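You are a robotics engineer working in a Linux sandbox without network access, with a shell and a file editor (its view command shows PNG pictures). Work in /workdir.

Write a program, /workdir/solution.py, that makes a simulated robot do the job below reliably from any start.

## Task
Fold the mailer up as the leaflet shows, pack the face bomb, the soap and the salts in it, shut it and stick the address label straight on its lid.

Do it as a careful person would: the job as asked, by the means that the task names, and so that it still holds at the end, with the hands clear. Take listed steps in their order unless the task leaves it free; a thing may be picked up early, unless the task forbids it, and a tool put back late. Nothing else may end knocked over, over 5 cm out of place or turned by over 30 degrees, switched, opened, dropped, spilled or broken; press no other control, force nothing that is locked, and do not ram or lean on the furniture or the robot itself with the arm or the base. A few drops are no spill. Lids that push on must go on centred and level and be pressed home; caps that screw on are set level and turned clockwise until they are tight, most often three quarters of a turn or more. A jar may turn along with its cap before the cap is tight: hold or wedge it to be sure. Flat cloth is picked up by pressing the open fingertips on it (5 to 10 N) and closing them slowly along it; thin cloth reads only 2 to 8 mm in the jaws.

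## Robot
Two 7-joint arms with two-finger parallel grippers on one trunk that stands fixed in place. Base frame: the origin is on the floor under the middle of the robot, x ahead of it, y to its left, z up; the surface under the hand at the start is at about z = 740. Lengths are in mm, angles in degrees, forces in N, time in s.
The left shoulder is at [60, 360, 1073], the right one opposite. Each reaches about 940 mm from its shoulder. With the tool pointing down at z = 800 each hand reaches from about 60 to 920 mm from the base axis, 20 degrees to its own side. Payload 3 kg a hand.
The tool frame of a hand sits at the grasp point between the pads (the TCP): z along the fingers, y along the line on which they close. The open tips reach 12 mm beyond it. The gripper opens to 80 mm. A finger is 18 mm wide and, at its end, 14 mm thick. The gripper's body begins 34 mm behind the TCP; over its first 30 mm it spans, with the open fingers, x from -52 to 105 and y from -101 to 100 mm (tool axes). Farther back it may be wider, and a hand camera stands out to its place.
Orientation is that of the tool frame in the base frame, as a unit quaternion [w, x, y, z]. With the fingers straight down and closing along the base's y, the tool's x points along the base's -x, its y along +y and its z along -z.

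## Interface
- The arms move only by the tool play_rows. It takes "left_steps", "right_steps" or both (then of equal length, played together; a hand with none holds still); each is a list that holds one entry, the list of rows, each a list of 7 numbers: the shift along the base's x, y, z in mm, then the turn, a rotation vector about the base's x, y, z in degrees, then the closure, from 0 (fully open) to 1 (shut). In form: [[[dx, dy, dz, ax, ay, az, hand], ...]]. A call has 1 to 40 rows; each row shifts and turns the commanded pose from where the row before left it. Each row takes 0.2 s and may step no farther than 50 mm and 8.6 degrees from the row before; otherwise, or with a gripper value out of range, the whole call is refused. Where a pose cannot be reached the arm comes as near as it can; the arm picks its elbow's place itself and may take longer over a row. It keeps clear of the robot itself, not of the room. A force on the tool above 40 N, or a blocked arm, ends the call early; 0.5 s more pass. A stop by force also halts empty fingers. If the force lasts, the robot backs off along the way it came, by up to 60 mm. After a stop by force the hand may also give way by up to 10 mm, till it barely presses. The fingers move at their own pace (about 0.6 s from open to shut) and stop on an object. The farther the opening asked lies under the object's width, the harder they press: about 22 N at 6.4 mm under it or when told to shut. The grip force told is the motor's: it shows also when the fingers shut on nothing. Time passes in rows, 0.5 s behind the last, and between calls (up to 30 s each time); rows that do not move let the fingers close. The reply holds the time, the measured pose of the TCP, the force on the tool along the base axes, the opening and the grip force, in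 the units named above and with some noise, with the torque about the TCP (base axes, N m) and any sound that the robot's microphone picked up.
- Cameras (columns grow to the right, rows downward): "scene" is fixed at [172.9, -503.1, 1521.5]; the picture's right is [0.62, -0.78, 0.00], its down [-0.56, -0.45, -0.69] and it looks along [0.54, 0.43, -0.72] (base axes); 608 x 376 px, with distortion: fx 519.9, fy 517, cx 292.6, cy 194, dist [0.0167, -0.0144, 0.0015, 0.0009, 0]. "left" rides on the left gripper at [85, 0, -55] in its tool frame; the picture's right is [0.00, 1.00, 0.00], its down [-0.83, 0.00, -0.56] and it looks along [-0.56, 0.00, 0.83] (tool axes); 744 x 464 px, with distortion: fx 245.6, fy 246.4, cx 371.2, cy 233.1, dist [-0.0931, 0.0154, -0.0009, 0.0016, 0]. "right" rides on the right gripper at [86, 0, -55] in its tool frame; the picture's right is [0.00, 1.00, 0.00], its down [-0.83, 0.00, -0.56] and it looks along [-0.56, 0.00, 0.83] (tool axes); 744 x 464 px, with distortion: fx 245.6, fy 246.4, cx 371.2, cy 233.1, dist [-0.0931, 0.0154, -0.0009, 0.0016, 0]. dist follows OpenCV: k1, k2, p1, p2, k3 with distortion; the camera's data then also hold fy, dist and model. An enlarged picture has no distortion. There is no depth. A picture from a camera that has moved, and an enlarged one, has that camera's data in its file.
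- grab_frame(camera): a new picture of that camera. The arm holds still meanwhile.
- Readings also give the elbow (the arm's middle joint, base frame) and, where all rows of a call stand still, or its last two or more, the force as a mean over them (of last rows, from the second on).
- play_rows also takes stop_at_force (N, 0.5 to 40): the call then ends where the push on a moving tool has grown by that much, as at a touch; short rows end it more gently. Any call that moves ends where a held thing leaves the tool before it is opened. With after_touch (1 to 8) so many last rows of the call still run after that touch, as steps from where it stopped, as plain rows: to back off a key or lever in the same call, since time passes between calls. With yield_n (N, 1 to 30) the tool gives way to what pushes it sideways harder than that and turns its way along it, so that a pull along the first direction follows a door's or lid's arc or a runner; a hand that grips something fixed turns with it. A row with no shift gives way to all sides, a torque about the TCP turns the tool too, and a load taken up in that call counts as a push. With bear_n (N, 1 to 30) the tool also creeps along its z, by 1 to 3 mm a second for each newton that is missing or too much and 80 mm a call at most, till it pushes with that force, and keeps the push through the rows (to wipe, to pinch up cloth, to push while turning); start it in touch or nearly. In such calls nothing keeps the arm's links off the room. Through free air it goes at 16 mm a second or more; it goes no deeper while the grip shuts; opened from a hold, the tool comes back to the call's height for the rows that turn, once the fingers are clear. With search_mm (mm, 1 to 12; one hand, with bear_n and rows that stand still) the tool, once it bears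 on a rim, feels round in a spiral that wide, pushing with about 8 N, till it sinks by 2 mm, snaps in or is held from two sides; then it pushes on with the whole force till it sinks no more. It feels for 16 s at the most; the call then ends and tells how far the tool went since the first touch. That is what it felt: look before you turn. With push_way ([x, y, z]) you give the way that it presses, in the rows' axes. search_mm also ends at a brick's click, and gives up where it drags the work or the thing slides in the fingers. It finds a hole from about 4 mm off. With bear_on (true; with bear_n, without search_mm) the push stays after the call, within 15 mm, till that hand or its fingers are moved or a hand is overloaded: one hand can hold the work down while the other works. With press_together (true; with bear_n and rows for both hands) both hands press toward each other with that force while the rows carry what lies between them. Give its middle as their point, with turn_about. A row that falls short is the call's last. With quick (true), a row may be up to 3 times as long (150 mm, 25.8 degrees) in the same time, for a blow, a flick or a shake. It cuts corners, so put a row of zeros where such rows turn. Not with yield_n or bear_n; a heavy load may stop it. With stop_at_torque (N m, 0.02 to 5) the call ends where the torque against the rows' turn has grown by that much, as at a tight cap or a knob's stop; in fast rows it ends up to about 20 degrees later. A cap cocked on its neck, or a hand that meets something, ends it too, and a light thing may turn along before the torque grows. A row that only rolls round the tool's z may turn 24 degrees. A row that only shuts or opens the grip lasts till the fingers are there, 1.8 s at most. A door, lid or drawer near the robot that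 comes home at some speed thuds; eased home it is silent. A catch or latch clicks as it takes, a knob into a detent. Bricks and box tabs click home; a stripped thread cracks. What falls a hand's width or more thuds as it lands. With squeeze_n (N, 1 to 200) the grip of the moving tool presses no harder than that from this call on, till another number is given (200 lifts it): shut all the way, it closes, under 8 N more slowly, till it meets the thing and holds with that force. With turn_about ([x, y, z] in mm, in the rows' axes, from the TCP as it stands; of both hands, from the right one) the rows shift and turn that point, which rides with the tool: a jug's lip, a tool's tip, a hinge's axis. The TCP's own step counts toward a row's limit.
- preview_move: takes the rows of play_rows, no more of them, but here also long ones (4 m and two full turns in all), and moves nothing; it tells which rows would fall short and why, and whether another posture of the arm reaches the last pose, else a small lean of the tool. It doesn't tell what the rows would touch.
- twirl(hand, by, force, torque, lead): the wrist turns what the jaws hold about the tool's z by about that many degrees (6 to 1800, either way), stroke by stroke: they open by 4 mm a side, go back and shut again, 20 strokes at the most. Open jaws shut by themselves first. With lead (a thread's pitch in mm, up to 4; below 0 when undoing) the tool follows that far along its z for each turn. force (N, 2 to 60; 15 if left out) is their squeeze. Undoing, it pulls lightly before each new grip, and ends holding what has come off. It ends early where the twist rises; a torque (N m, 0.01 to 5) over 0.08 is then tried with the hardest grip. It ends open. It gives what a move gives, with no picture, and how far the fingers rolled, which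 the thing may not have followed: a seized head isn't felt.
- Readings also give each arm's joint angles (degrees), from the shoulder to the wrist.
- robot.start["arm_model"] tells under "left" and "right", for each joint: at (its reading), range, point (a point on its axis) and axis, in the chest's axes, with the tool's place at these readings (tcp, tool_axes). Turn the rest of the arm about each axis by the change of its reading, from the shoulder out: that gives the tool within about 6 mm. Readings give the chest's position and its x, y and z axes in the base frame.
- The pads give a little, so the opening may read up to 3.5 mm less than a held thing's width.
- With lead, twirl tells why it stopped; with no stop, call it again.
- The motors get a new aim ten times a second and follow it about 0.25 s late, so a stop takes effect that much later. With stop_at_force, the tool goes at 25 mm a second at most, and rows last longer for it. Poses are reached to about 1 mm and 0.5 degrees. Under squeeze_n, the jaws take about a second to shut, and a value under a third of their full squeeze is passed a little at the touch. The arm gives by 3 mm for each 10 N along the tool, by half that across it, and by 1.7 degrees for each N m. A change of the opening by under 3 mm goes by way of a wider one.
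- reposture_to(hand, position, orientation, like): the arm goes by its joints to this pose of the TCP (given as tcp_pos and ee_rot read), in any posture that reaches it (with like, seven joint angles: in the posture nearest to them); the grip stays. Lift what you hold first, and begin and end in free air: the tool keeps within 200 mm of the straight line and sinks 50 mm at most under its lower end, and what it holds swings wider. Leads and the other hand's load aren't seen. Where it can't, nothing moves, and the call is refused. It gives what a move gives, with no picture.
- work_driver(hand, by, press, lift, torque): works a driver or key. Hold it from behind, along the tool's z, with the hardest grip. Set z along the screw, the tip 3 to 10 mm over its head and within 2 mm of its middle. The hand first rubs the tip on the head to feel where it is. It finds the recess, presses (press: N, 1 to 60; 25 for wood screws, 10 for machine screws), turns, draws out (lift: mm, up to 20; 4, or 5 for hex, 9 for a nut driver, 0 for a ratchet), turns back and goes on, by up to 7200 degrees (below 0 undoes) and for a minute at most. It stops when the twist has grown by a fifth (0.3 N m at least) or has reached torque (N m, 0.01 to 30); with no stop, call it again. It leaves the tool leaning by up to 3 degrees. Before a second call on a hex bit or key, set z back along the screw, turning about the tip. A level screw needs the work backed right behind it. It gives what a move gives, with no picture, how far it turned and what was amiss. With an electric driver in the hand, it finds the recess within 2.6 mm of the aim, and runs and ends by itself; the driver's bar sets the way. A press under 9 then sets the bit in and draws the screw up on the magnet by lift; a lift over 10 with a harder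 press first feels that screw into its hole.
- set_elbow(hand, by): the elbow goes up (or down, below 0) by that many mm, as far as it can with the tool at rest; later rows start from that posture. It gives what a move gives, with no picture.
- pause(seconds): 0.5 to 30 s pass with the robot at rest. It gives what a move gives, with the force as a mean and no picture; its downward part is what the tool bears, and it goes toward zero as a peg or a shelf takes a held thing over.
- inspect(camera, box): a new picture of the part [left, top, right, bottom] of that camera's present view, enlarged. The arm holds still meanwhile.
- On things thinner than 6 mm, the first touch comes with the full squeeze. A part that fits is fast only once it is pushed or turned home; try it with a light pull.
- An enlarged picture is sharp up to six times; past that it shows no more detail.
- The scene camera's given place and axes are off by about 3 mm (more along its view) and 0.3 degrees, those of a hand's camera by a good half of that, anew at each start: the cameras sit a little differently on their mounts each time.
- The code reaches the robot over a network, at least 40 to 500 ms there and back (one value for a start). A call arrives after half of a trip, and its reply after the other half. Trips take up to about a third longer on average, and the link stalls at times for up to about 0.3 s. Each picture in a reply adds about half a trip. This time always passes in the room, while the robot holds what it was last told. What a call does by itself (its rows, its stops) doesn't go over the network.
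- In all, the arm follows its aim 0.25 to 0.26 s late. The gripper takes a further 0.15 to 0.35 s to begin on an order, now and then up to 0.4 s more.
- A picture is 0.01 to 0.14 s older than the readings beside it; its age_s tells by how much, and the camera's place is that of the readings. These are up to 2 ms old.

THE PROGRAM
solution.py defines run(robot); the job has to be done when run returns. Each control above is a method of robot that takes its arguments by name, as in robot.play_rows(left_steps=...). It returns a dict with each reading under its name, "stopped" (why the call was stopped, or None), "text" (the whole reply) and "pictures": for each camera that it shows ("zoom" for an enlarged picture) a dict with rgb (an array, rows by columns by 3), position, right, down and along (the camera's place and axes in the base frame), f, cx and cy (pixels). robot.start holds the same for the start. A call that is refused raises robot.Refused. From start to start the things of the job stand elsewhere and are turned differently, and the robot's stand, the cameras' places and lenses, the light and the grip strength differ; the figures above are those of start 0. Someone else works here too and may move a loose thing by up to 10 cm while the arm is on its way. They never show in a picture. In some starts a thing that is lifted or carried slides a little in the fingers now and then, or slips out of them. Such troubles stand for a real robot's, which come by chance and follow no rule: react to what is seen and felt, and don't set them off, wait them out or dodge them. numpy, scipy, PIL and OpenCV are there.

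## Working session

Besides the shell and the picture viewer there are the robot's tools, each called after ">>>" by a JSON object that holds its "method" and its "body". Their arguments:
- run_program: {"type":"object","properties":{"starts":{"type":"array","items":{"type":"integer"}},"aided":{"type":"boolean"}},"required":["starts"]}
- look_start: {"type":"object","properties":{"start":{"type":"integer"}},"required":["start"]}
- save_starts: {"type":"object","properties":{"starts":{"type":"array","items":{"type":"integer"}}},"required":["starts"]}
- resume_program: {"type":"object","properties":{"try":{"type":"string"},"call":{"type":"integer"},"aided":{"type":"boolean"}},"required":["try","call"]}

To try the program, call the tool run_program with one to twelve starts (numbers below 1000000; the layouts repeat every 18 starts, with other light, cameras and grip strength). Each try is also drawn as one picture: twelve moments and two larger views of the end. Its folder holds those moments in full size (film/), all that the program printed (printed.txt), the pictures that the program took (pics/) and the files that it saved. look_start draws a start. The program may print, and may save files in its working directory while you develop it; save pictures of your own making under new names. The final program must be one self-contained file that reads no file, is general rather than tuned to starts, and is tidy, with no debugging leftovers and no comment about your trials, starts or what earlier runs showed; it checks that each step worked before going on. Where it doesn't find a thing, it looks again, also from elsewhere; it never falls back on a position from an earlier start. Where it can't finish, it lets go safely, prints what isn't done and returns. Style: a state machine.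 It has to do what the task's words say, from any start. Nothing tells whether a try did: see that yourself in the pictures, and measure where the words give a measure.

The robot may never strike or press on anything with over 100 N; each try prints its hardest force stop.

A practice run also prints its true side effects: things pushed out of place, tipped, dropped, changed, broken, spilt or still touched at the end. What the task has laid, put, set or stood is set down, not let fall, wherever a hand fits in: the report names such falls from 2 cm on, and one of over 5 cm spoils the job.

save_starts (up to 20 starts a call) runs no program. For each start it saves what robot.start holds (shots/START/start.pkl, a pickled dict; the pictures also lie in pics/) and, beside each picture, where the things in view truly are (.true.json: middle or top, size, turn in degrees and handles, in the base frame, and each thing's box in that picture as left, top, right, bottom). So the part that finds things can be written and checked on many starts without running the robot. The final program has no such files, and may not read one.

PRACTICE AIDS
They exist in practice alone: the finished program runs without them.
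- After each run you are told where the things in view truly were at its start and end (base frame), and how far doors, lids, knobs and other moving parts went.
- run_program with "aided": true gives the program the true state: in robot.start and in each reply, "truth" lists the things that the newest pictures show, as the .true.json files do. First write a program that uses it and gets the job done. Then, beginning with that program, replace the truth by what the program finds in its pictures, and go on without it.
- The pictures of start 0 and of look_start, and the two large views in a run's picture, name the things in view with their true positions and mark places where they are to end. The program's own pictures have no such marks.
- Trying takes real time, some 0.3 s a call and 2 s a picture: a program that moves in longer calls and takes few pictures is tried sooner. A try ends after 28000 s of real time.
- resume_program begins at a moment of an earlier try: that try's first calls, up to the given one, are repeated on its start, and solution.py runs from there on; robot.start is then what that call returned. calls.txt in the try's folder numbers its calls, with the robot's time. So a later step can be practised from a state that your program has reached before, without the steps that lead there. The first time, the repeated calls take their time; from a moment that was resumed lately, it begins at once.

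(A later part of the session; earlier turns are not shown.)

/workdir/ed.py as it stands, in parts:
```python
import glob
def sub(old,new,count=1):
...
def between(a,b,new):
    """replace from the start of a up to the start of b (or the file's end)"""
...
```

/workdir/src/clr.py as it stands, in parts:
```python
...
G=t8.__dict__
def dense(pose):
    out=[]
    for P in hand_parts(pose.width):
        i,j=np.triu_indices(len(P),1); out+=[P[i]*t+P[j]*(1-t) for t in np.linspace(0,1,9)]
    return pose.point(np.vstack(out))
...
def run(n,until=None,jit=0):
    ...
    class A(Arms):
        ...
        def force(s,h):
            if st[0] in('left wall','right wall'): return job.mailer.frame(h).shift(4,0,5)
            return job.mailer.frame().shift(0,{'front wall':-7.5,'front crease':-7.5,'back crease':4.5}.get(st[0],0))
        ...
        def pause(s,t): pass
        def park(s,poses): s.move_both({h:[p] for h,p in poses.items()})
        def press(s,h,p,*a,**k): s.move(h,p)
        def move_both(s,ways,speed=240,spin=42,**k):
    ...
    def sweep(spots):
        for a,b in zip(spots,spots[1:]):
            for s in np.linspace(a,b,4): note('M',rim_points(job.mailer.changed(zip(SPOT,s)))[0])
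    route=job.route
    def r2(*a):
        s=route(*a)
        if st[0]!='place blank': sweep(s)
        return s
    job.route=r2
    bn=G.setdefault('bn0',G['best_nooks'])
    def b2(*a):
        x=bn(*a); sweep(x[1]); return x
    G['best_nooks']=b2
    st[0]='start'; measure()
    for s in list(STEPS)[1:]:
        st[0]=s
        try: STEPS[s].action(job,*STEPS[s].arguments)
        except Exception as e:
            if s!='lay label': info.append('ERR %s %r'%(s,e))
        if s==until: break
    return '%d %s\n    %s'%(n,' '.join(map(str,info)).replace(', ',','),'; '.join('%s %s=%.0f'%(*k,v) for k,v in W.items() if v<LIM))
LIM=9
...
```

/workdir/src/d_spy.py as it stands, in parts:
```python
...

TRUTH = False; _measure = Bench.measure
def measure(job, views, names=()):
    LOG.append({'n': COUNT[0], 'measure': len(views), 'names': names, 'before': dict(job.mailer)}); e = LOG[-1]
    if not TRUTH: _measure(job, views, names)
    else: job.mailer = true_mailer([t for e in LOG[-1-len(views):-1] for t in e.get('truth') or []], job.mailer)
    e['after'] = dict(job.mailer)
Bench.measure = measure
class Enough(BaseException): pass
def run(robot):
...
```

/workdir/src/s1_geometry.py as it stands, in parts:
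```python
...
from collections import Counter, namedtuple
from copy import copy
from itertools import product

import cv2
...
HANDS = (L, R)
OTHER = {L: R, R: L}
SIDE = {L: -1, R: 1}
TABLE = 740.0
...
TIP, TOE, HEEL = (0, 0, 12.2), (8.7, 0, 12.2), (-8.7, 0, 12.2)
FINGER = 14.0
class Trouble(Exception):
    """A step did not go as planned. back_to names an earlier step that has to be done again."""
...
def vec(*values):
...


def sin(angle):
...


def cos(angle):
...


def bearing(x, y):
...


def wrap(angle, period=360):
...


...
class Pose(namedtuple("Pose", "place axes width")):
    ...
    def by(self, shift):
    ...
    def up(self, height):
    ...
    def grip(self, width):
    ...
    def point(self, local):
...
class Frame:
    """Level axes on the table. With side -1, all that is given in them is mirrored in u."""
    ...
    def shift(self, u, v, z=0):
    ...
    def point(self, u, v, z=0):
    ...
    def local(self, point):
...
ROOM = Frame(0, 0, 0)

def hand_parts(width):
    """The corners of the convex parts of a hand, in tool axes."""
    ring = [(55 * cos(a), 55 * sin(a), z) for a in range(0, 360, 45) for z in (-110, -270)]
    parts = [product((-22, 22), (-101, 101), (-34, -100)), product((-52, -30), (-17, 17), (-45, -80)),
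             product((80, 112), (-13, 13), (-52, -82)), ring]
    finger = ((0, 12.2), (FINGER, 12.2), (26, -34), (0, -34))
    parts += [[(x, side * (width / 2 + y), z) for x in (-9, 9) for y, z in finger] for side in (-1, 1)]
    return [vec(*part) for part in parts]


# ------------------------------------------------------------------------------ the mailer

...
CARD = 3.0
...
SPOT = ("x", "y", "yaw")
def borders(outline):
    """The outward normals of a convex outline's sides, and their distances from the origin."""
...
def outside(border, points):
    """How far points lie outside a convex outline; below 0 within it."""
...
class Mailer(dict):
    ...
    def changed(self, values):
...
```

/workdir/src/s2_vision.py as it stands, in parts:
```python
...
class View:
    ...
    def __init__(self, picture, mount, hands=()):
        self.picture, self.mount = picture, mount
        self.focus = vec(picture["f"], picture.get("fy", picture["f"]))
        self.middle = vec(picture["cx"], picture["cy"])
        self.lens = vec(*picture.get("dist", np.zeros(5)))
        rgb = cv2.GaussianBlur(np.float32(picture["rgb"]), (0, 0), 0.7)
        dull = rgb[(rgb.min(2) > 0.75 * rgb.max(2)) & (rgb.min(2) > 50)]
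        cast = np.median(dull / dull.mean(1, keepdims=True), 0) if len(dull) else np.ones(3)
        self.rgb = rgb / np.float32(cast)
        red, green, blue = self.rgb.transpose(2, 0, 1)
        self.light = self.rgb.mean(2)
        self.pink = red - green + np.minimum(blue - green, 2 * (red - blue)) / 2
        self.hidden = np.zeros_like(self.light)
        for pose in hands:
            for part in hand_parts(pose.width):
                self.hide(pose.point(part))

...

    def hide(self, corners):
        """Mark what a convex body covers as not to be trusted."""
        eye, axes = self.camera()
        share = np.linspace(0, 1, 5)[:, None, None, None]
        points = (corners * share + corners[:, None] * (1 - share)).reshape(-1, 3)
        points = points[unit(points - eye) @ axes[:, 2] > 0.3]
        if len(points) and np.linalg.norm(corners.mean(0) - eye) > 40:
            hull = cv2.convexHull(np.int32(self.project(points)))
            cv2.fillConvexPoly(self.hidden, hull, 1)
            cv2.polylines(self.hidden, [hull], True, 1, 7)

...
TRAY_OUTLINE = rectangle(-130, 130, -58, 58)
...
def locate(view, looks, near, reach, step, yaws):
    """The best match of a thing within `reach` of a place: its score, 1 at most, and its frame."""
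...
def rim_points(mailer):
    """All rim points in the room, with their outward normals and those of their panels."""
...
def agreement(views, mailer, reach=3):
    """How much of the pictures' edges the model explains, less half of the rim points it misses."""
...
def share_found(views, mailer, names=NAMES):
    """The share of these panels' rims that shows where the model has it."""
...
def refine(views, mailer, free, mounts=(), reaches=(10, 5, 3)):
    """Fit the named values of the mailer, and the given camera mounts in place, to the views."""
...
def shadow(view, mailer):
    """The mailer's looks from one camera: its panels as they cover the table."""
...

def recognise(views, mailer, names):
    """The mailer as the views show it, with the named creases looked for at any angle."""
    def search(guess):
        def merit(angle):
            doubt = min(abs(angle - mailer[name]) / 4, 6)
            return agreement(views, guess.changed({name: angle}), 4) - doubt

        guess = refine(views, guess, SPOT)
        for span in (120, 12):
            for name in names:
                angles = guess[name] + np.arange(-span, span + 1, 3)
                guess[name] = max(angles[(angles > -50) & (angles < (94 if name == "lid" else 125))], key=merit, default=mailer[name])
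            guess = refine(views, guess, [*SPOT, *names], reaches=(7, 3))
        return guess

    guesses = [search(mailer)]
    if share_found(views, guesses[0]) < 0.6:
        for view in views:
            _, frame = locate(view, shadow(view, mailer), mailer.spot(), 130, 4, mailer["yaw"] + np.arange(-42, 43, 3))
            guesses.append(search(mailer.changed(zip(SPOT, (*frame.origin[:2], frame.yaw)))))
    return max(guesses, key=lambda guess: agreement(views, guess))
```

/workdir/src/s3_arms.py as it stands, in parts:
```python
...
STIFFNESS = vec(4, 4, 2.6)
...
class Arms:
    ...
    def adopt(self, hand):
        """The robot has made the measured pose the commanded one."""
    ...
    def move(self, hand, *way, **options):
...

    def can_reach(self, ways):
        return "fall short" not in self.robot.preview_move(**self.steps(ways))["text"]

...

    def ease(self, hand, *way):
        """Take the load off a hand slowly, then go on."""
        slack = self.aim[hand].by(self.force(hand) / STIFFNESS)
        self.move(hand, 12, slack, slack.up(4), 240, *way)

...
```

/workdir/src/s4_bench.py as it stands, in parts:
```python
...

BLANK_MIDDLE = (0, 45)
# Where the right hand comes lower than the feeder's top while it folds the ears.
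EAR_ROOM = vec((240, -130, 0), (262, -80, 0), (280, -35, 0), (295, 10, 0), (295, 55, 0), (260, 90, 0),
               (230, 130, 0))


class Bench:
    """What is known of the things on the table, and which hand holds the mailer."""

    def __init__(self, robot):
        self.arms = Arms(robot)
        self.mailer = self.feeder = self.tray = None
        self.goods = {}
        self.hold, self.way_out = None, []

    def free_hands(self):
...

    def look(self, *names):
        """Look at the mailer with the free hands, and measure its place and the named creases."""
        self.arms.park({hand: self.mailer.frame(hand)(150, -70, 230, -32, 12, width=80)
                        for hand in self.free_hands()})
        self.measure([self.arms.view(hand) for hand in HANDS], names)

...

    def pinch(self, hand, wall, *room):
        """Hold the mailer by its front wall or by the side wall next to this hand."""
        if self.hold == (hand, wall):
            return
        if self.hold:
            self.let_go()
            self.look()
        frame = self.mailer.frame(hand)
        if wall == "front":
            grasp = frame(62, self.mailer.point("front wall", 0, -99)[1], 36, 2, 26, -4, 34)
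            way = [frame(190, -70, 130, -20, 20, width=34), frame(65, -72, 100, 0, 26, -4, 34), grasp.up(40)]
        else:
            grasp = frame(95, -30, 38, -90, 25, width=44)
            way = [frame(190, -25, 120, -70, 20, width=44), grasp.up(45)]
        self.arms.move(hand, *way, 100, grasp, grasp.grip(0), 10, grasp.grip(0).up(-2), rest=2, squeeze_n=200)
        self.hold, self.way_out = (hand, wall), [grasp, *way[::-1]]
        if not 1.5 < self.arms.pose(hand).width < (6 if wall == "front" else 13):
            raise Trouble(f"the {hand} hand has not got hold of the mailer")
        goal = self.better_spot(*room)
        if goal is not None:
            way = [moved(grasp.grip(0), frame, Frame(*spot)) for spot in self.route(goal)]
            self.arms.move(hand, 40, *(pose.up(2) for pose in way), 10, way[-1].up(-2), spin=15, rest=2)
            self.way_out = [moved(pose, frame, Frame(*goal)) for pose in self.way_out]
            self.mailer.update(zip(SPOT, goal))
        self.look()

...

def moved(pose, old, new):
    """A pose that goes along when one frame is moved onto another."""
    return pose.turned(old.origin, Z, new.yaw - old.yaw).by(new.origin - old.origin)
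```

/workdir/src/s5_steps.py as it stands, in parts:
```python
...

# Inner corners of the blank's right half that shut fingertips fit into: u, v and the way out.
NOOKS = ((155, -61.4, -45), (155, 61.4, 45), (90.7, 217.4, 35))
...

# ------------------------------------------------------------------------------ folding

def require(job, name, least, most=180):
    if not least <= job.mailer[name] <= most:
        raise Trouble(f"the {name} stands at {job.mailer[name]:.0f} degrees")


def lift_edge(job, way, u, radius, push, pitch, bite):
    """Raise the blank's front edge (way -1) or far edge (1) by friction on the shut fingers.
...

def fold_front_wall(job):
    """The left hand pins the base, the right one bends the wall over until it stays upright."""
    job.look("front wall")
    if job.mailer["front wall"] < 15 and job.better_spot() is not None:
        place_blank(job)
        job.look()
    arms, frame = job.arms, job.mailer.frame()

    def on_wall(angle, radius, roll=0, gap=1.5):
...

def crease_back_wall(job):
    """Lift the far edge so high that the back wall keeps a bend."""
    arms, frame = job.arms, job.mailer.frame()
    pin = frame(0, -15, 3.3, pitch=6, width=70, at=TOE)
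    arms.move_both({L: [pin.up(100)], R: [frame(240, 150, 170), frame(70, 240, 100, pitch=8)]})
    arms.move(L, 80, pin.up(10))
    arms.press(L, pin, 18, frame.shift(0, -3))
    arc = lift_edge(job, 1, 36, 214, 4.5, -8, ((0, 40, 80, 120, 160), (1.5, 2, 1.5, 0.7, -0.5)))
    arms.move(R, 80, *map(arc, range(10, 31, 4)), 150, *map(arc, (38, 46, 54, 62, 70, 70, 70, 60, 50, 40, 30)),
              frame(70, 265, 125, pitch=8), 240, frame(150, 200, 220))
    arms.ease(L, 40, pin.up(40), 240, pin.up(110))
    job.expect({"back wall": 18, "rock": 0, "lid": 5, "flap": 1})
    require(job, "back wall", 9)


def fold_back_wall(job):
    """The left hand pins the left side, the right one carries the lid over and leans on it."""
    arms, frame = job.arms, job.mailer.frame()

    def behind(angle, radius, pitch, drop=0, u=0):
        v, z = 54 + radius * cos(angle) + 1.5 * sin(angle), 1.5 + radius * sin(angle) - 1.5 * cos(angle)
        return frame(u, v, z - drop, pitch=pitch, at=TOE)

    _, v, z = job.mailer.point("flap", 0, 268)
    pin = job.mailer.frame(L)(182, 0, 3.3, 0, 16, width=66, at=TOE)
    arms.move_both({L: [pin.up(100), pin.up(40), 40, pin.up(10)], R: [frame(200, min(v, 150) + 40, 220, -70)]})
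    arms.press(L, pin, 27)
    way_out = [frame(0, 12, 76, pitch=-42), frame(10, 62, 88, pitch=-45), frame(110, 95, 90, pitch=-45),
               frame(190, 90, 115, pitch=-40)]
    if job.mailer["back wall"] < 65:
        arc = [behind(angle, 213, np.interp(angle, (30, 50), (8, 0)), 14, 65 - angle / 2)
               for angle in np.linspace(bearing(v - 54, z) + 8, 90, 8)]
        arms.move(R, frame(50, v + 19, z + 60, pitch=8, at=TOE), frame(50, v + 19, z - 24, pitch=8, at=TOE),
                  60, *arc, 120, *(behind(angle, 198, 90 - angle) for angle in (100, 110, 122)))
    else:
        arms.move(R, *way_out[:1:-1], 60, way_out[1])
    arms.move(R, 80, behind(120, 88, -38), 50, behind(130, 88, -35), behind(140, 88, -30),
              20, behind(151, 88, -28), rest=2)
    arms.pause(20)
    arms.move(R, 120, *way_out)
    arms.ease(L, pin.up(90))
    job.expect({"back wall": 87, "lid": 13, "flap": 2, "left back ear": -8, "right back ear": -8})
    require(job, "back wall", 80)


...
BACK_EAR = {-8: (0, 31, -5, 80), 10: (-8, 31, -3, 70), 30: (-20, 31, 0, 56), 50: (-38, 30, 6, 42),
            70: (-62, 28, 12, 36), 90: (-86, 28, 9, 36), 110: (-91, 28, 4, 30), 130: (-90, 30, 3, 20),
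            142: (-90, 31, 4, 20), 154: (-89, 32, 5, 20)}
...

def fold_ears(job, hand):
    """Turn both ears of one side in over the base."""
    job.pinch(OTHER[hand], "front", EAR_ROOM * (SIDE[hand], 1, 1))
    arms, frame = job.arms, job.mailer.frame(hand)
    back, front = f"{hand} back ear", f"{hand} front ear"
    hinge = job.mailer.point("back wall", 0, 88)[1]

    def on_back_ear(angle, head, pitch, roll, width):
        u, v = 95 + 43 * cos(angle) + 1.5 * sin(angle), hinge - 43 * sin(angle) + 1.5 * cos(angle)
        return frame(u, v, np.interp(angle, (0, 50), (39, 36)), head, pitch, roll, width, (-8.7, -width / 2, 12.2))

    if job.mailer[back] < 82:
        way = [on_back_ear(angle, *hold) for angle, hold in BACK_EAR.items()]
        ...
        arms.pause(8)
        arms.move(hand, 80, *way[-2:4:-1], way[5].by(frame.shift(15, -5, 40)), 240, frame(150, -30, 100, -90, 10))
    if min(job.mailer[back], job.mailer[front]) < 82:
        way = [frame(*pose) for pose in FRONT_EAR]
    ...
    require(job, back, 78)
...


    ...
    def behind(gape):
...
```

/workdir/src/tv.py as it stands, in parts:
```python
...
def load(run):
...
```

```bash
cd /workdir; python3 - <<'E'
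from ed import *
between('def hand_parts(width):','# ------------------------------------------------------------------------------ the mailer','''def hand_parts(pose):
    """The convex parts of a hand, each as points all over it."""
    wrist = [(55 * cos(a), 55 * sin(a), z) for a in range(0, 360, 45) for z in (-110, -270)]
    camera = [(x, y, z) for x, z in ((99, -49), (113, -69), (92, -83), (78, -63)) for y in (-13, 13)]
    finger = ((0, 12.2), (FINGER, 12.2), (26, -34), (0, -34))
    parts = [product((-22, 22), (-101, 101), (-34, -100)), product((-52, -30), (-17, 17), (-45, -80)), camera, wrist]
    parts += [[(x, side * (pose.width / 2 + y), z) for x in (-9, 9) for y, z in finger] for side in (-1, 1)]
    corners = [pose.point(vec(*part)) for part in parts]
    return [np.linspace(part, part[:, None], 9).reshape(-1, 3) for part in corners]


''')
sub('''            for part in hand_parts(pose.width):
                self.hide(pose.point(part))''','''            for part in hand_parts(pose):
                self.hide(part)''')
sub('''    def hide(self, corners):''','''    def hide(self, points):''')
sub('''        share = np.linspace(0, 1, 5)[:, None, None, None]
        points = (corners * share + corners[:, None] * (1 - share)).reshape(-1, 3)
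''','')
between('def recognise(',None,'''def recognise(views, guesses, names):
    """The mailer as the views show it, with the named creases looked for at any angle.

    The first of the guesses is the most likely one.
    """
    def merit(mailer, reach=3):
        doubt = sum(min(abs(mailer[name] - guesses[0][name]) / 4, 6) for name in names)
        under_table = max(TABLE - 3 - rim_points(mailer)[0][:, 2].min(), 0)
        return agreement(views, mailer, reach) - doubt - 5 * under_table

    def search(guess):
        guess = refine(views, guess, SPOT)
        for span in (120, 12):
            for name in names:
                angles = np.clip(guess[name] + np.arange(-span, span + 1, 3), -48, 93 if name == "lid" else 123)
                guess = max((guess.changed({name: angle}) for angle in np.unique(angles)), key=partial(merit, reach=4))
            guess = refine(views, guess, [*SPOT, *names], reaches=(7, 3))
        return guess

    found = [max(map(search, guesses), key=merit)]
    if share_found(views, found[0]) < 0.6:
        for view in views:
            guess = guesses[0]
            _, frame = locate(view, shadow(view, guess), guess.spot(), 130, 4, guess["yaw"] + np.arange(-42, 43, 3))
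            found.append(search(guess.changed(zip(SPOT, (*frame.origin[:2], frame.yaw)))))
    return max(found, key=merit)
''')
sub('from copy import copy\n','from copy import copy\nfrom functools import partial\n')
between('BLANK_MIDDLE = (0, 45)','class Bench','''BLANK_MIDDLE = (0, 45)
FEEDER_WITH_LABEL = [(-60, -17), (-30, -40), (30, -40), (60, -17), (60, 101), (-60, 101)]
MARGIN = 18


''')
between('    def look(self, *names):','    def pinch(','''    def look(self, *names, likely=None):
        """Look at the mailer with the free hands, and measure its place and the named creases."""
        self.arms.park({hand: self.mailer.frame(hand)(150, -70, 230, -32, 12, width=80)
                        for hand in self.free_hands()})
        self.measure(names, likely)

    def measure(self, names=(), likely=None):
        guesses = [self.mailer.changed(likely), self.mailer] if likely else [self.mailer]
        self.mailer = recognise([self.arms.view(hand) for hand in HANDS], guesses, names)
        self.mailer["back wall"] += self.mailer.pop("rock", 0)

    def expect(self, angles, *others):
        """See how the creases stand that should have these angles by now, and some others."""
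        self.look(*angles, *others, likely=angles)

    def crowding(self, poses=()):
        """A function of a spot (x, y, yaw): how much too near the tray and the feeder would be.

        It counts the mailer itself and hands at these poses, which go along with the mailer.
        """
        rim = rim_points(self.mailer)[0]
        points = self.mailer.frame().local(np.vstack([rim, *(part for pose in poses for part in hand_parts(pose))]))

        def lower_than(height):
            low = points[points[:, 2] < height]
            return low[np.unique(low[:, :2] // 8, axis=0, return_index=True)[1]]

        things = ((self.tray, borders(TRAY_OUTLINE), lower_than(30)),
                  (self.feeder, borders(FEEDER_WITH_LABEL), lower_than(80)))

        def at(spot):
            frame = Frame(*spot)
            gaps = [outside(border, thing.local(low @ frame.axes.T + frame.origin)) for thing, border, low in things]
            return vec(*(np.linalg.norm(np.maximum(MARGIN - gap, 0), 6) for gap in gaps))

        return at

    def better_spot(self, poses=()):
        """A spot in front of the robot with room for these poses; None if the present one will do."""
        crowding, here = self.crowding(poses), self.mailer.spot()

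        def drawbacks(spot):
            x, y, yaw = spot
            near_tray = max(235 - outside(borders(TRAY_OUTLINE), self.tray.local(vec(x, y, 0))), 0)
            return [*crowding(spot) / 2, (x - 545) / 10, y / 35, (yaw + 92 - 0.06 * y) / 3, near_tray / 15]

        fits = [least_squares(drawbacks, (545, y, yaw)) for y in (-100, 1, 100) for yaw in (-110, -90)]
        best = min(fits, key=lambda fit: fit.cost).x
        best[2] = here[2] + wrap(best[2] - here[2])
        if np.any(np.abs(best - here) > (12, 20, 4)) or crowding(here).max() > crowding(best).max() + 8:
            return best
        return None

    def route(self, goal):
        """Spots that lead the mailer to a goal, clear of the tray and the feeder."""
        crowding, here = self.crowding(), self.mailer.spot()
        straight = np.linspace(here, goal, int(abs(goal[2] - here[2]) / 6) + 5)

        def spots(between):
            return np.vstack([here, between.reshape(-1, 3), goal])

        def drawbacks(between):
            way = spots(between)
            middles = [(*Frame(*spot).point(*BLANK_MIDDLE)[:2], 8 * spot[2]) for spot in way]
            return np.c_[np.diff(middles, axis=0) / 3, [crowding(spot) for spot in way[1:]]].ravel()

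        count = len(straight) - 2
        linked = np.kron(np.eye(count + 1, count) + np.eye(count + 1, count, -1), np.ones((5, 3)))
        return spots(least_squares(drawbacks, straight[1:-1].ravel(), jac_sparsity=linked, max_nfev=30).x)

''')
sub('def pinch(self, hand, wall, *room):','def pinch(self, hand, wall, poses=()):')
sub('''        """Hold the mailer by its front wall or by the side wall next to this hand."""''',
    '''        """Hold the mailer by its front wall or this hand's side wall, where there is room for the poses."""''')
between('        if not 1.5 < self.arms.pose(hand).width < (6','def moved(','''        self.check_hold()
        goal = self.better_spot(poses)
        if goal is not None:
            way = [moved(grasp.grip(0), frame, Frame(*spot)) for spot in self.route(goal)]
            self.arms.move(hand, 40, *(pose.up(2) for pose in way), 10, way[-1].up(-2), spin=15, rest=2)
            self.way_out = [moved(pose, frame, Frame(*goal)) for pose in self.way_out]
            self.mailer.update(zip(SPOT, goal))
            self.check_hold()
        self.look()

    def check_hold(self):
        hand, wall = self.hold
        if not 1.5 < self.arms.pose(hand).width < (6 if wall == "front" else 13):
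            raise Trouble(f"the {hand} hand has no hold on the mailer")
        if self.arms.force(hand)[2] > 15:
            raise Trouble(f"the mailer has slid in the {hand} hand")

    def let_go(self):
        """End the hold on the mailer."""
        if self.hold:
            hand, (grasp, above, *away) = self.hold[0], self.way_out
            slack = self.arms.slack(hand)
            self.hold = None
            self.arms.move(hand, 10, slack, slack.grip(grasp.width), 100, above.by(slack.place - grasp.place), 240, *away)


''')
between('    def ease(self','    def park(','''    def slack(self, hand):
        """The pose at which a hand would bear no load."""
        return self.aim[hand].by(self.force(hand) / STIFFNESS)

    def ease(self, hand, *way):
        """Take the load off a hand slowly, then go on."""
        self.move(hand, 12, self.slack(hand), self.slack(hand).up(4), 240, *way)

    def back_off(self, hand):
        """Get a hand clear of whatever it is at: back along its fingers, then up."""
        self.adopt(hand)
        pose = self.aim[hand]
        if pose.place[2] < TABLE + 220:
            back = pose.by(-45 * pose.axes[:, 2])
            self.move(hand, 15, self.slack(hand), 60, back, 150, back.up(TABLE + 240 - back.place[2]),
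                      patience=5, exact=False)

''')
between('    def can_reach(','    def press(','')
between('# Inner corners of the blank','# ------------------------------------------------------------------------------ folding','''def drag_blank(job, route):
    """Slide the flat blank along a route, under the fingertips of both hands."""
    arms, force = job.arms, 8
    leftward = 90 - route[[0, -1], 2].mean()

    def on_blank(hand, spot):
        head, pitch, at = (leftward, 8, TOE) if hand == L else (leftward + 180, -14, HEEL)
        u, v = BLANK_MIDDLE + 98 * vec(cos(head), sin(head))
        return Frame(*spot)(u, v, CARD - depth[hand], head, pitch, at=at)

    depth = dict.fromkeys(HANDS, force / STIFFNESS[2])
    first = {hand: on_blank(hand, route[0]) for hand in HANDS}
    arms.move_both({hand: [ROOM(*first[hand].place[:2], 130, -90 * SIDE[hand]).by(-60 * SIDE[hand] * Y),
                           first[hand].up(90)] for hand in HANDS})
    if share_found([arms.view(hand) for hand in HANDS], job.mailer) < 0.5:
        raise Trouble("the blank has been moved", "survey")
    arms.move_both({hand: [first[hand].up(14), 30, first[hand].up(7), 8, first[hand]] for hand in HANDS}, rest=2)
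    spots = [spot for a, b in zip(route, route[1:])
             for spot in np.linspace(a, b, int(np.abs((b - a) / (7, 7, 3)).max()) + 2)[1:]]
    for k in range(0, len(spots), 6):
        for hand in HANDS:
            depth[hand] += (force - arms.force(hand)[2]) / STIFFNESS[2] / 2
        arms.move_both({hand: [on_blank(hand, spot) for spot in spots[k:k + 6]] for hand in HANDS})
    arms.move_both({hand: [15, arms.slack(hand).up(3), 240, arms.aim[hand].by((0, -60 * SIDE[hand], 150))]
                    for hand in HANDS})
    job.mailer.update(zip(SPOT, route[-1]))
    job.measure()


def place_blank(job):
    """Bring the flat blank to a good spot, turning it as far at a time as the arms allow."""
    for _ in range(6):
        goal = job.better_spot()
        if goal is None:
            return
        route = job.route(goal)
        drag_blank(job, route[np.abs(route[:, 2] - route[0, 2]) < 100])
    raise Trouble("the blank does not follow the hands")


''')
sub('''def require(job, name, least, most=180):
    if not least <= job.mailer[name] <= most:
        raise Trouble(f"the {name} stands at {job.mailer[name]:.0f} degrees")''','''def require(job, name, least, most=180, back_to=None):
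    if not least <= job.mailer[name] <= most:
        raise Trouble(f"the {name} stands at {job.mailer[name]:.0f} degrees", back_to)''')
between('def fold_front_wall(job):','def crease_back_wall','''def pin_behind_front_wall(job):
    """The left hand pins the base, the right one gets ready. Gives the left hand's way out."""
    arms, frame = job.arms, job.mailer.frame()
    pin = frame(-10, 26, 3.3, 90, 26, width=70, at=TOE)
    arms.move_both({L: [frame(-100, 0, 200, 180, width=70), pin.up(100), pin.up(10)],
                    R: [frame(120, -140, 160, 80)]})
    arms.press(L, pin, 24, frame.shift(0, 4.5))
    return [pin.up(80), frame(-100, 0, 180, 170, width=70)]


def lift_front_edge(job):
    return lift_edge(job, -1, 18, 58, 7.5, 0, ((0, 20, 40), (2.5, 3, 1.5)))


def crease_front_wall(job):
    """Lift the front edge so high that the wall keeps a bend."""
    job.look("front wall")
    if job.mailer["front wall"] > 5:
        return
    if job.better_spot() is not None:
        raise Trouble("the blank is off its spot", "place blank")
    arms, frame = job.arms, job.mailer.frame()
    way_out = pin_behind_front_wall(job)
    lift_front_edge(job)
    arms.pause(3)
    arms.move(R, 30, arms.aim[R].by(frame.shift(0, -14)), 240, frame(140, -130, 170, 60))
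    arms.ease(L, *way_out)
    job.expect({"front wall": 9})
    require(job, "front wall", 5)


def fold_front_wall(job):
    """Bend the front wall over until it stays upright."""
    arms, frame = job.arms, job.mailer.frame()

    def on_wall(angle, radius, roll=0, gap=1.5):
        v, z = 54 + radius * cos(angle) + gap * sin(angle), 1.5 + radius * sin(angle) - gap * cos(angle)
        return frame(18, -v, z, 90, -np.interp(angle, (95, 145), (34, 47)), -roll, at=(8.7, -FINGER, 12.2))

    def push(*way):
        arms.move(R, *way, rest=2)
        if arms.force(R) @ outward < 1:
            raise Trouble("the front wall has slipped off the fingers")

    outward, angle, way_out = frame.shift(0, -1), job.mailer["front wall"], pin_behind_front_wall(job)
    if angle < 22:
        arc, slack = lift_front_edge(job), 0
        for stage in ((30, 6), (34, 13), (38, 20), (44, 28)):
            slack += (arms.force(R) @ outward - 7) / 3.5
            push(40, arc(*stage).by(outward * min(slack, 4)))
        arms.move(R, 30, on_wall(55, 50, 10, 2.5))
    else:
        under = on_wall(min(angle, 70) - 12, 54, gap=4)
        arms.move(R, under.by(25 * outward).up(50), 80, under.by(12 * outward), 40, under)
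    push(60, *(on_wall(angle, 49) for angle in range(65, 136, 10)), 30, on_wall(147, 50))
    arms.pause(20)
    arms.move(R, 80, *(on_wall(angle, 52) for angle in (130, 110, 90, 70)), frame(32, -110, 90, 90, -25),
              240, frame(140, -130, 170, 60))
    arms.ease(L, *way_out)
    job.expect({"front wall": 87, "left front ear": -11, "right front ear": -11})
    require(job, "front wall", 80)


''')
sub('''    """The left hand pins the left side, the right one carries the lid over and leans on it."""
''','''    """The left hand pins the left side, the right one carries the lid over and leans on it."""
    require(job, "back wall", 9, back_to="back crease")
''')
between('        arc = [behind(angle, 213,','    else:\n        arms.move(R, *way_out[:1:-1]','''        arc = [behind(angle, 213, np.interp(angle, (30, 50), (8, 0)), np.interp(angle, (35, 60), (24, 14)), 65 - angle / 2)
               for angle in np.linspace(bearing(v - 54, z) + 8, 90, 8)]
        beyond = frame(50, v + 19, max(z - 30, 8), pitch=8, at=TOE)
        arms.move(R, beyond.up(90), beyond, 40, beyond.by(frame.shift(0, -16)),
                  60, *arc, 120, *(behind(angle, 198, 90 - angle) for angle in (100, 110, 122)))
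''')
sub('''    job.expect({"back wall": 87, "lid": 13, "flap": 2, "left back ear": -8, "right back ear": -8})''',
    '''    job.expect({"back wall": 87, "rock": 0, "lid": 13, "flap": 2, "left back ear": -8, "right back ear": -8})''')
between('def fold_ears(job, hand):','    if min(job.mailer[back]','''def back_ear_way(mailer, hand):
    """Where one finger of the open hand hooks behind a back ear, and the way on which it takes it round."""
    frame, hinge = mailer.frame(hand), mailer.point("back wall", 0, 88)[1]

    def on_ear(angle, head, pitch, roll, width):
        u, v = 95 + 43 * cos(angle) + 1.5 * sin(angle), hinge - 43 * sin(angle) + 1.5 * cos(angle)
        return frame(u, v, np.interp(angle, (0, 50), (39, 36)), head, pitch, roll, width, (-8.7, -width / 2, 12.2))

    way = [on_ear(angle, *hold) for angle, hold in BACK_EAR.items()]
    start = way[0].by(frame.shift(2, 5 - 0.8 * min(mailer[f"{hand} back ear"], 0)))
    return [start.by(frame.shift(14, 0, 35)), start, *way]


def fold_ears(job, hand):
    """Turn both ears of one side in over the base."""
    job.pinch(OTHER[hand], "front", back_ear_way(job.mailer, hand))
    arms, frame = job.arms, job.mailer.frame(hand)
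    back, front = f"{hand} back ear", f"{hand} front ear"
    if job.mailer[back] < 82:
        way = back_ear_way(job.mailer, hand)
        arms.move(hand, way[0].by(frame.shift(31, 0, 40)), 100, way[0], 60, *way[1:])
        arms.pause(8)
        arms.move(hand, 80, *way[-2:6:-1], way[7].by(frame.shift(15, -5, 40)), 240, frame(150, -30, 100, -90, 10))
''')
s=open('src/d_spy.py').read()
i=s.index('TRUTH = False'); j=s.index('class Enough')
s=s[:i]+'''_measure = Bench.measure
def measure(job, names=(), likely=None):
    before = dict(job.mailer); _measure(job, names, likely)
    LOG.append({'n': COUNT[0], 'measure': 2, 'names': names, 'before': before, 'likely': likely, 'after': dict(job.mailer)})
Bench.measure = measure
'''+s[j:]
open('src/d_spy.py','w').write(s)
s=open('src/clr.py').read()
i=s.index("    bn=G.setdefault"); j=s.index("    st[0]='start'")
s=s[:i]+'''    bn=G.setdefault('bn0',G['drag_blank'])
    def b2(j,r): sweep(r); bn(j,r)
    G['drag_blank']=b2
'''+s[j:]
i=s.index("def dense"); j=s.index("def gap")
s=s[:i]+"def dense(pose): return np.vstack(hand_parts(pose))\n"+s[j:]
s=s.replace("if st[0] in('left wall'","if st[0]=='place blank': return 8*Z\n            if st[0] in('left wall'").replace("if v<LIM))","if v<min(LIM,W.get(('start',k[1]),99)-1)))").replace("LIM=9","LIM=8")
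open('src/clr.py','w').write(s)
E
cat src/tl.py; cd src; time OMP_NUM_THREADS=1 python3 clr.py | grep -v DEV
```

```text
"""tl RUN CALL... : re-run recognise on a look and draw it"""
import sys
from tv import *
ims=[]
for a in sys.argv[1:]:
    if '_' in a: log=load(a); V=views_of(log); continue
    e=[e for e in log if 'measure' in e and e['n']>=int(a)][0]; vs=[V[n][1]() for n in range(e['n']-e['measure']+1,e['n']+1)]
    m=recognise(vs,Mailer(e['before']),e['names']); T=true_mailer(list(things(log,e['n']).values()),Mailer(e['before']))
    print(e['n'],{n:(round(m[n]),round(T[n])) for n in e['names']},'share %.2f'%share_found(vs,m),agreement(vs,m),agreement(vs,T))
    ims+=[draw(v,m,sc=1.3)[:540,170:800] for v in vs]
sheet(ims,2)
0 (547,-43,-97) (545,-88,-98) ERR front wall Trouble('the front wall stands at 0 degrees') ERR back crease Trouble('the back wall stands at 0 degrees') ERR back wall Trouble('the back wall stands at 0 degrees') (543,-77,-95) ERR right ears Trouble('the right back ear stands at 0 degrees') ERR left ears Trouble('the left back ear stands at 0 degrees') ERR left wall Trouble('the left outer wall stands at 0 degrees') ERR right wall Trouble('the right outer wall stands at 0 degrees') ERR open lid Trouble('the lid stands at 0 degrees') ERR left wing Trouble('the left wing stands at 0 degrees') ERR right wing Trouble('the right wing stands at 0 degrees') ERR flap Trouble('the flap stands at 0 degrees') ERR shut lid Trouble('the lid stands at 0 degrees') ERR press label Trouble('the lid stands at 0 degrees')
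    left ears L/tr=6
1 (658,89,139) (583,100,238) (543,75,272) ERR front wall Trouble('the front wall stands at 0 degrees') ERR back crease Trouble('the back wall stands at 0 degrees') ERR back wall Trouble('the back wall stands at 0 degrees') (517,88,264) ERR right ears Trouble('the right back ear stands at 0 degrees') ERR left ears Trouble('the left back ear stands at 0 degrees') ERR left wall Trouble('the left outer wall stands at 0 degrees') ERR right wall Trouble('the right outer wall stands at 0 degrees') ERR open lid Trouble('the lid stands at 0 degrees') (544,28,270) ERR left wing Trouble('the left wing stands at 0 degrees') ERR right wing Trouble('the right wing stands at 0 degrees') ERR flap Trouble('the flap stands at 0 degrees') ERR shut lid Trouble('the lid stands at 0 degrees') ERR press label Trouble('the lid stands at 0 degrees')
    place blank M/far=4; back crease R/far=8; right wall R/fd=-0; right wall R/lb=-4
2 (587,-70,-89) (545,-125,-100) ERR front wall Trouble('the front wall stands at 0 degrees') ERR back crease Trouble('the back wall stands at 0 degrees') ERR back wall Trouble('the back wall stands at 0 degrees') (532,-94,-99) ERR right ears Trouble('the right back ear stands at 0 degrees') ERR left ears Trouble('the left back ear stands at 0 degrees') ERR left wall Trouble('the left outer wall stands at 0 degrees') ERR right wall Trouble('the right outer wall stands at 0 degrees') ERR open lid Trouble('the lid stands at 0 degrees') ERR left wing Trouble('the left wing stands at 0 degrees') ERR right wing Trouble('the right wing stands at 0 degrees') ERR flap Trouble('the flap stands at 0 degrees') ERR shut lid Trouble('the lid stands at 0 degrees') ERR press label Trouble('the lid stands at 0 degrees')
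    
3 (588,-59,-57) (545,-34,-94) ERR front wall Trouble('the front wall stands at 0 degrees') ERR back crease Trouble('the back wall stands at 0 degrees') ERR back wall Trouble('the back wall stands at 0 degrees') ERR right ears Trouble('the right back ear stands at 0 degrees') ERR left ears Trouble('the left back ear stands at 0 degrees') ERR left wall Trouble('the left outer wall stands at 0 degrees') ERR right wall Trouble('the right outer wall stands at 0 degrees') ERR open lid Trouble('the lid stands at 0 degrees') ERR left wing Trouble('the left wing stands at 0 degrees') ERR right wing Trouble('the right wing stands at 0 degrees') ERR flap Trouble('the flap stands at 0 degrees') ERR shut lid Trouble('the lid stands at 0 degrees') ERR press label Trouble('the lid stands at 0 degrees')
    
4 (578,-73,-105) (545,-20,-93) ERR front wall Trouble('the front wall stands at 0 degrees') ERR back crease Trouble('the back wall stands at 0 degrees') ERR back wall Trouble('the back wall stands at 0 degrees') ERR right ears Trouble('the right back ear stands at 0 degrees') ERR left ears Trouble('the left back ear stands at 0 degrees') ERR left wall Trouble('the left outer wall stands at 0 degrees') ERR right wall Trouble('the right outer wall stands at 0 degrees') ERR open lid Trouble('the lid stands at 0 degrees') ERR left wing Trouble('the left wing stands at 0 degrees') ERR right wing Trouble('the right wing stands at 0 degrees') ERR flap Trouble('the flap stands at 0 degrees') ERR shut lid Trouble('the lid stands at 0 degrees') ERR press label Trouble('the lid stands at 0 degrees')
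    
5 (599,-133,-102) (543,-95,-97) ERR front wall Trouble('the front wall stands at 0 degrees') ERR back crease Trouble('the back wall stands at 0 degrees') ERR back wall Trouble('the back wall stands at 0 degrees') ERR right ears Trouble('the right back ear stands at 0 degrees') ERR left ears Trouble('the left back ear stands at 0 degrees') ERR left wall Trouble('the left outer wall stands at 0 degrees') ERR right wall Trouble('the right outer wall stands at 0 degrees') ERR open lid Trouble('the lid stands at 0 degrees') ERR left wing Trouble('the left wing stands at 0 degrees') ERR right wing Trouble('the right wing stands at 0 degrees') ERR flap Trouble('the flap stands at 0 degrees') ERR shut lid Trouble('the lid stands at 0 degrees') ERR press label Trouble('the lid stands at 0 degrees')
    
6 (495,-125,-81) (545,-96,-98) ERR front wall Trouble('the front wall stands at 0 degrees') ERR back crease Trouble('the back wall stands at 0 degrees') ERR back wall Trouble('the back wall stands at 0 degrees') ERR right ears Trouble('the right back ear stands at 0 degrees') ERR left ears Trouble('the left back ear stands at 0 degrees') ERR left wall Trouble('the left outer wall stands at 0 degrees') ERR right wall Trouble('the right outer wall stands at 0 degrees') ERR open lid Trouble('the lid stands at 0 degrees') ERR left wing Trouble('the left wing stands at 0 degrees') ERR right wing Trouble('the right wing stands at 0 degrees') ERR flap Trouble('the flap stands at 0 degrees') ERR shut lid Trouble('the lid stands at 0 degrees') ERR press label Trouble('the lid stands at 0 degrees')
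    
7 (611,-170,-7) (544,-62,-96) ERR front wall Trouble('the front wall stands at 0 degrees') ERR back crease Trouble('the back wall stands at 0 degrees') ERR back wall Trouble('the back wall stands at 0 degrees') (510,-54,-111) ERR right ears Trouble('the right back ear stands at 0 degrees') ERR left ears Trouble('the left back ear stands at 0 degrees') ERR left wall Trouble('the left outer wall stands at 0 degrees') ERR right wall Trouble('the right outer wall stands at 0 degrees') ERR open lid Trouble('the lid stands at 0 degrees') ERR left wing Trouble('the left wing stands at 0 degrees') ERR right wing Trouble('the right wing stands at 0 degrees') ERR flap Trouble('the flap stands at 0 degrees') ERR shut lid Trouble('the lid stands at 0 degrees') ERR press label Trouble('the lid stands at 0 degrees')
    left ears L/tr=6; right wall R/fd=-3; right wall R/lb=5
8 (567,38,-93) (525,-1,-101) ERR front wall Trouble('the front wall stands at 0 degrees') ERR back crease Trouble('the back wall stands at 0 degrees') ERR back wall Trouble('the back wall stands at 0 degrees') (546,43,-108) ERR right ears Trouble('the right back ear stands at 0 degrees') ERR left ears Trouble('the left back ear stands at 0 degrees') ERR left wall Trouble('the left outer wall stands at 0 degrees') (553,29,-89) ERR right wall Trouble('the right outer wall stands at 0 degrees') ERR open lid Trouble('the lid stands at 0 degrees') (545,-8,-92) ERR left wing Trouble('the left wing stands at 0 degrees') ERR right wing Trouble('the right wing stands at 0 degrees') ERR flap Trouble('the flap stands at 0 degrees') ERR shut lid Trouble('the lid stands at 0 degrees') ERR press label Trouble('the lid stands at 0 degrees')
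    right ears R/fd=7; right wall R/fd=-3; right wall R/lb=-4
9 (499,41,-56) (545,0,-92) ERR front wall Trouble('the front wall stands at 0 degrees') ERR back crease Trouble('the back wall stands at 0 degrees') ERR back wall Trouble('the back wall stands at 0 degrees') (532,4,-99) ERR right ears Trouble('the right back ear stands at 0 degrees') ERR left ears Trouble('the left back ear stands at 0 degrees') ERR left wall Trouble('the left outer wall stands at 0 degrees') ERR right wall Trouble('the right outer wall stands at 0 degrees') ERR open lid Trouble('the lid stands at 0 degrees') ERR left wing Trouble('the left wing stands at 0 degrees') ERR right wing Trouble('the right wing stands at 0 degrees') ERR flap Trouble('the flap stands at 0 degrees') ERR shut lid Trouble('the lid stands at 0 degrees') ERR press label Trouble('the lid stands at 0 degrees')
    right wall R/lb=5
10 (537,-73,-106) (545,-21,-93) ERR front wall Trouble('the front wall stands at 0 degrees') ERR back crease Trouble('the back wall stands at 0 degrees') ERR back wall Trouble('the back wall stands at 0 degrees') (484,-17,-98) ERR right ears Trouble('the right back ear stands at 0 degrees') ERR left ears Trouble('the left back ear stands at 0 degrees') ERR left wall Trouble('the left outer wall stands at 0 degrees') ERR right wall Trouble('the right outer wall stands at 0 degrees') ERR open lid Trouble('the lid stands at 0 degrees') ERR left wing Trouble('the left wing stands at 0 degrees') ERR right wing Trouble('the right wing stands at 0 degrees') ERR flap Trouble('the flap stands at 0 degrees') ERR shut lid Trouble('the lid stands at 0 degrees') ERR press label Trouble('the lid stands at 0 degrees')
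    right wall R/fd=-3; right wall R/lb=4
11 (700,146,109) (603,74,204) (545,0,268) ERR front wall Trouble('the front wall stands at 0 degrees') ERR back crease Trouble('the back wall stands at 0 degrees') ERR back wall Trouble('the back wall stands at 0 degrees') (532,5,263) ERR right ears Trouble('the right back ear stands at 0 degrees') ERR left ears Trouble('the left back ear stands at 0 degrees') ERR left wall Trouble('the left outer wall stands at 0 degrees') ERR right wall Trouble('the right outer wall stands at 0 degrees') ERR open lid Trouble('the lid stands at 0 degrees') ERR left wing Trouble('the left wing stands at 0 degrees') ERR right wing Trouble('the right wing stands at 0 degrees') ERR flap Trouble('the flap stands at 0 degrees') ERR shut lid Trouble('the lid stands at 0 degrees') ERR press label Trouble('the lid stands at 0 degrees')
    place blank M/tr=-0; place blank M/far=-20; right wall R/fd=8; right wall R/lb=2
12 (636,-55,-176) (546,-126,-100) ERR front wall Trouble('the front wall stands at 0 degrees') ERR back crease Trouble('the back wall stands at 0 degrees') ERR back wall Trouble('the back wall stands at 0 degrees') (519,-123,-108) ERR right ears Trouble('the right back ear stands at 0 degrees') ERR left ears Trouble('the left back ear stands at 0 degrees') ERR left wall Trouble('the left outer wall stands at 0 degrees') (546,-103,-98) ERR right wall Trouble('the right outer wall stands at 0 degrees') ERR open lid Trouble('the lid stands at 0 degrees') ERR left wing Trouble('the left wing stands at 0 degrees') ERR right wing Trouble('the right wing stands at 0 degrees') ERR flap Trouble('the flap stands at 0 degrees') ERR shut lid Trouble('the lid stands at 0 degrees') ERR press label Trouble('the lid stands at 0 degrees')
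    
13 (521,-144,-61) (545,-125,-100) ERR front wall Trouble('the front wall stands at 0 degrees') ERR back crease Trouble('the back wall stands at 0 degrees') ERR back wall Trouble('the back wall stands at 0 degrees') (537,-106,-104) ERR right ears Trouble('the right back ear stands at 0 degrees') ERR left ears Trouble('the left back ear stands at 0 degrees') ERR left wall Trouble('the left outer wall stands at 0 degrees') (542,-121,-99) ERR right wall Trouble('the right outer wall stands at 0 degrees') ERR open lid Trouble('the lid stands at 0 degrees') ERR left wing Trouble('the left wing stands at 0 degrees') ERR right wing Trouble('the right wing stands at 0 degrees') ERR flap Trouble('the flap stands at 0 degrees') ERR shut lid Trouble('the lid stands at 0 degrees') ERR press label Trouble('the lid stands at 0 degrees')
    right wall R/fd=6
14 (690,-65,91) (612,-65,187) (550,-117,261) ERR front wall Trouble('the front wall stands at 0 degrees') ERR back crease Trouble('the back wall stands at 0 degrees') ERR back wall Trouble('the back wall stands at 0 degrees') ERR right ears Trouble('the right back ear stands at 0 degrees') ERR left ears Trouble('the left back ear stands at 0 degrees') ERR left wall Trouble('the left outer wall stands at 0 degrees') ERR right wall Trouble('the right outer wall stands at 0 degrees') ERR open lid Trouble('the lid stands at 0 degrees') ERR left wing Trouble('the left wing stands at 0 degrees') ERR right wing Trouble('the right wing stands at 0 degrees') ERR flap Trouble('the flap stands at 0 degrees') ERR shut lid Trouble('the lid stands at 0 degrees') ERR press label Trouble('the lid stands at 0 degrees')
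    place blank M/far=1
15 (611,29,151) (546,7,248) (545,0,268) ERR front wall Trouble('the front wall stands at 0 degrees') ERR back crease Trouble('the back wall stands at 0 degrees') ERR back wall Trouble('the back wall stands at 0 degrees') (551,12,277) ERR right ears Trouble('the right back ear stands at 0 degrees') ERR left ears Trouble('the left back ear stands at 0 degrees') ERR left wall Trouble('the left outer wall stands at 0 degrees') ERR right wall Trouble('the right outer wall stands at 0 degrees') ERR open lid Trouble('the lid stands at 0 degrees') ERR left wing Trouble('the left wing stands at 0 degrees') ERR right wing Trouble('the right wing stands at 0 degrees') ERR flap Trouble('the flap stands at 0 degrees') ERR shut lid Trouble('the lid stands at 0 degrees') ERR press label Trouble('the lid stands at 0 degrees')
    right wall R/fd=-0; right wall R/lb=1
16 (684,9,92) (604,36,188) (545,0,268) ERR front wall Trouble('the front wall stands at 0 degrees') ERR back crease Trouble('the back wall stands at 0 degrees') ERR back wall Trouble('the back wall stands at 0 degrees') (544,16,269) ERR right ears Trouble('the right back ear stands at 0 degrees') ERR left ears Trouble('the left back ear stands at 0 degrees') ERR left wall Trouble('the left outer wall stands at 0 degrees') ERR right wall Trouble('the right outer wall stands at 0 degrees') ERR open lid Trouble('the lid stands at 0 degrees') ERR left wing Trouble('the left wing stands at 0 degrees') ERR right wing Trouble('the right wing stands at 0 degrees') ERR flap Trouble('the flap stands at 0 degrees') ERR shut lid Trouble('the lid stands at 0 degrees') ERR press label Trouble('the lid stands at 0 degrees')
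    left ears L/tr=7
17 (548,-18,-97) ERR front wall Trouble('the front wall stands at 0 degrees') ERR back crease Trouble('the back wall stands at 0 degrees') ERR back wall Trouble('the back wall stands at 0 degrees') ERR right ears Trouble('the right back ear stands at 0 degrees') ERR left ears Trouble('the left back ear stands at 0 degrees') ERR left wall Trouble('the left outer wall stands at 0 degrees') ERR right wall Trouble('the right outer wall stands at 0 degrees') ERR open lid Trouble('the lid stands at 0 degrees') ERR left wing Trouble('the left wing stands at 0 degrees') ERR right wing Trouble('the right wing stands at 0 degrees') ERR flap Trouble('the flap stands at 0 degrees') ERR shut lid Trouble('the lid stands at 0 degrees') ERR press label Trouble('the lid stands at 0 degrees')
    
real	0m35.118s
user	1m7.162s
sys	0m0.127s
```

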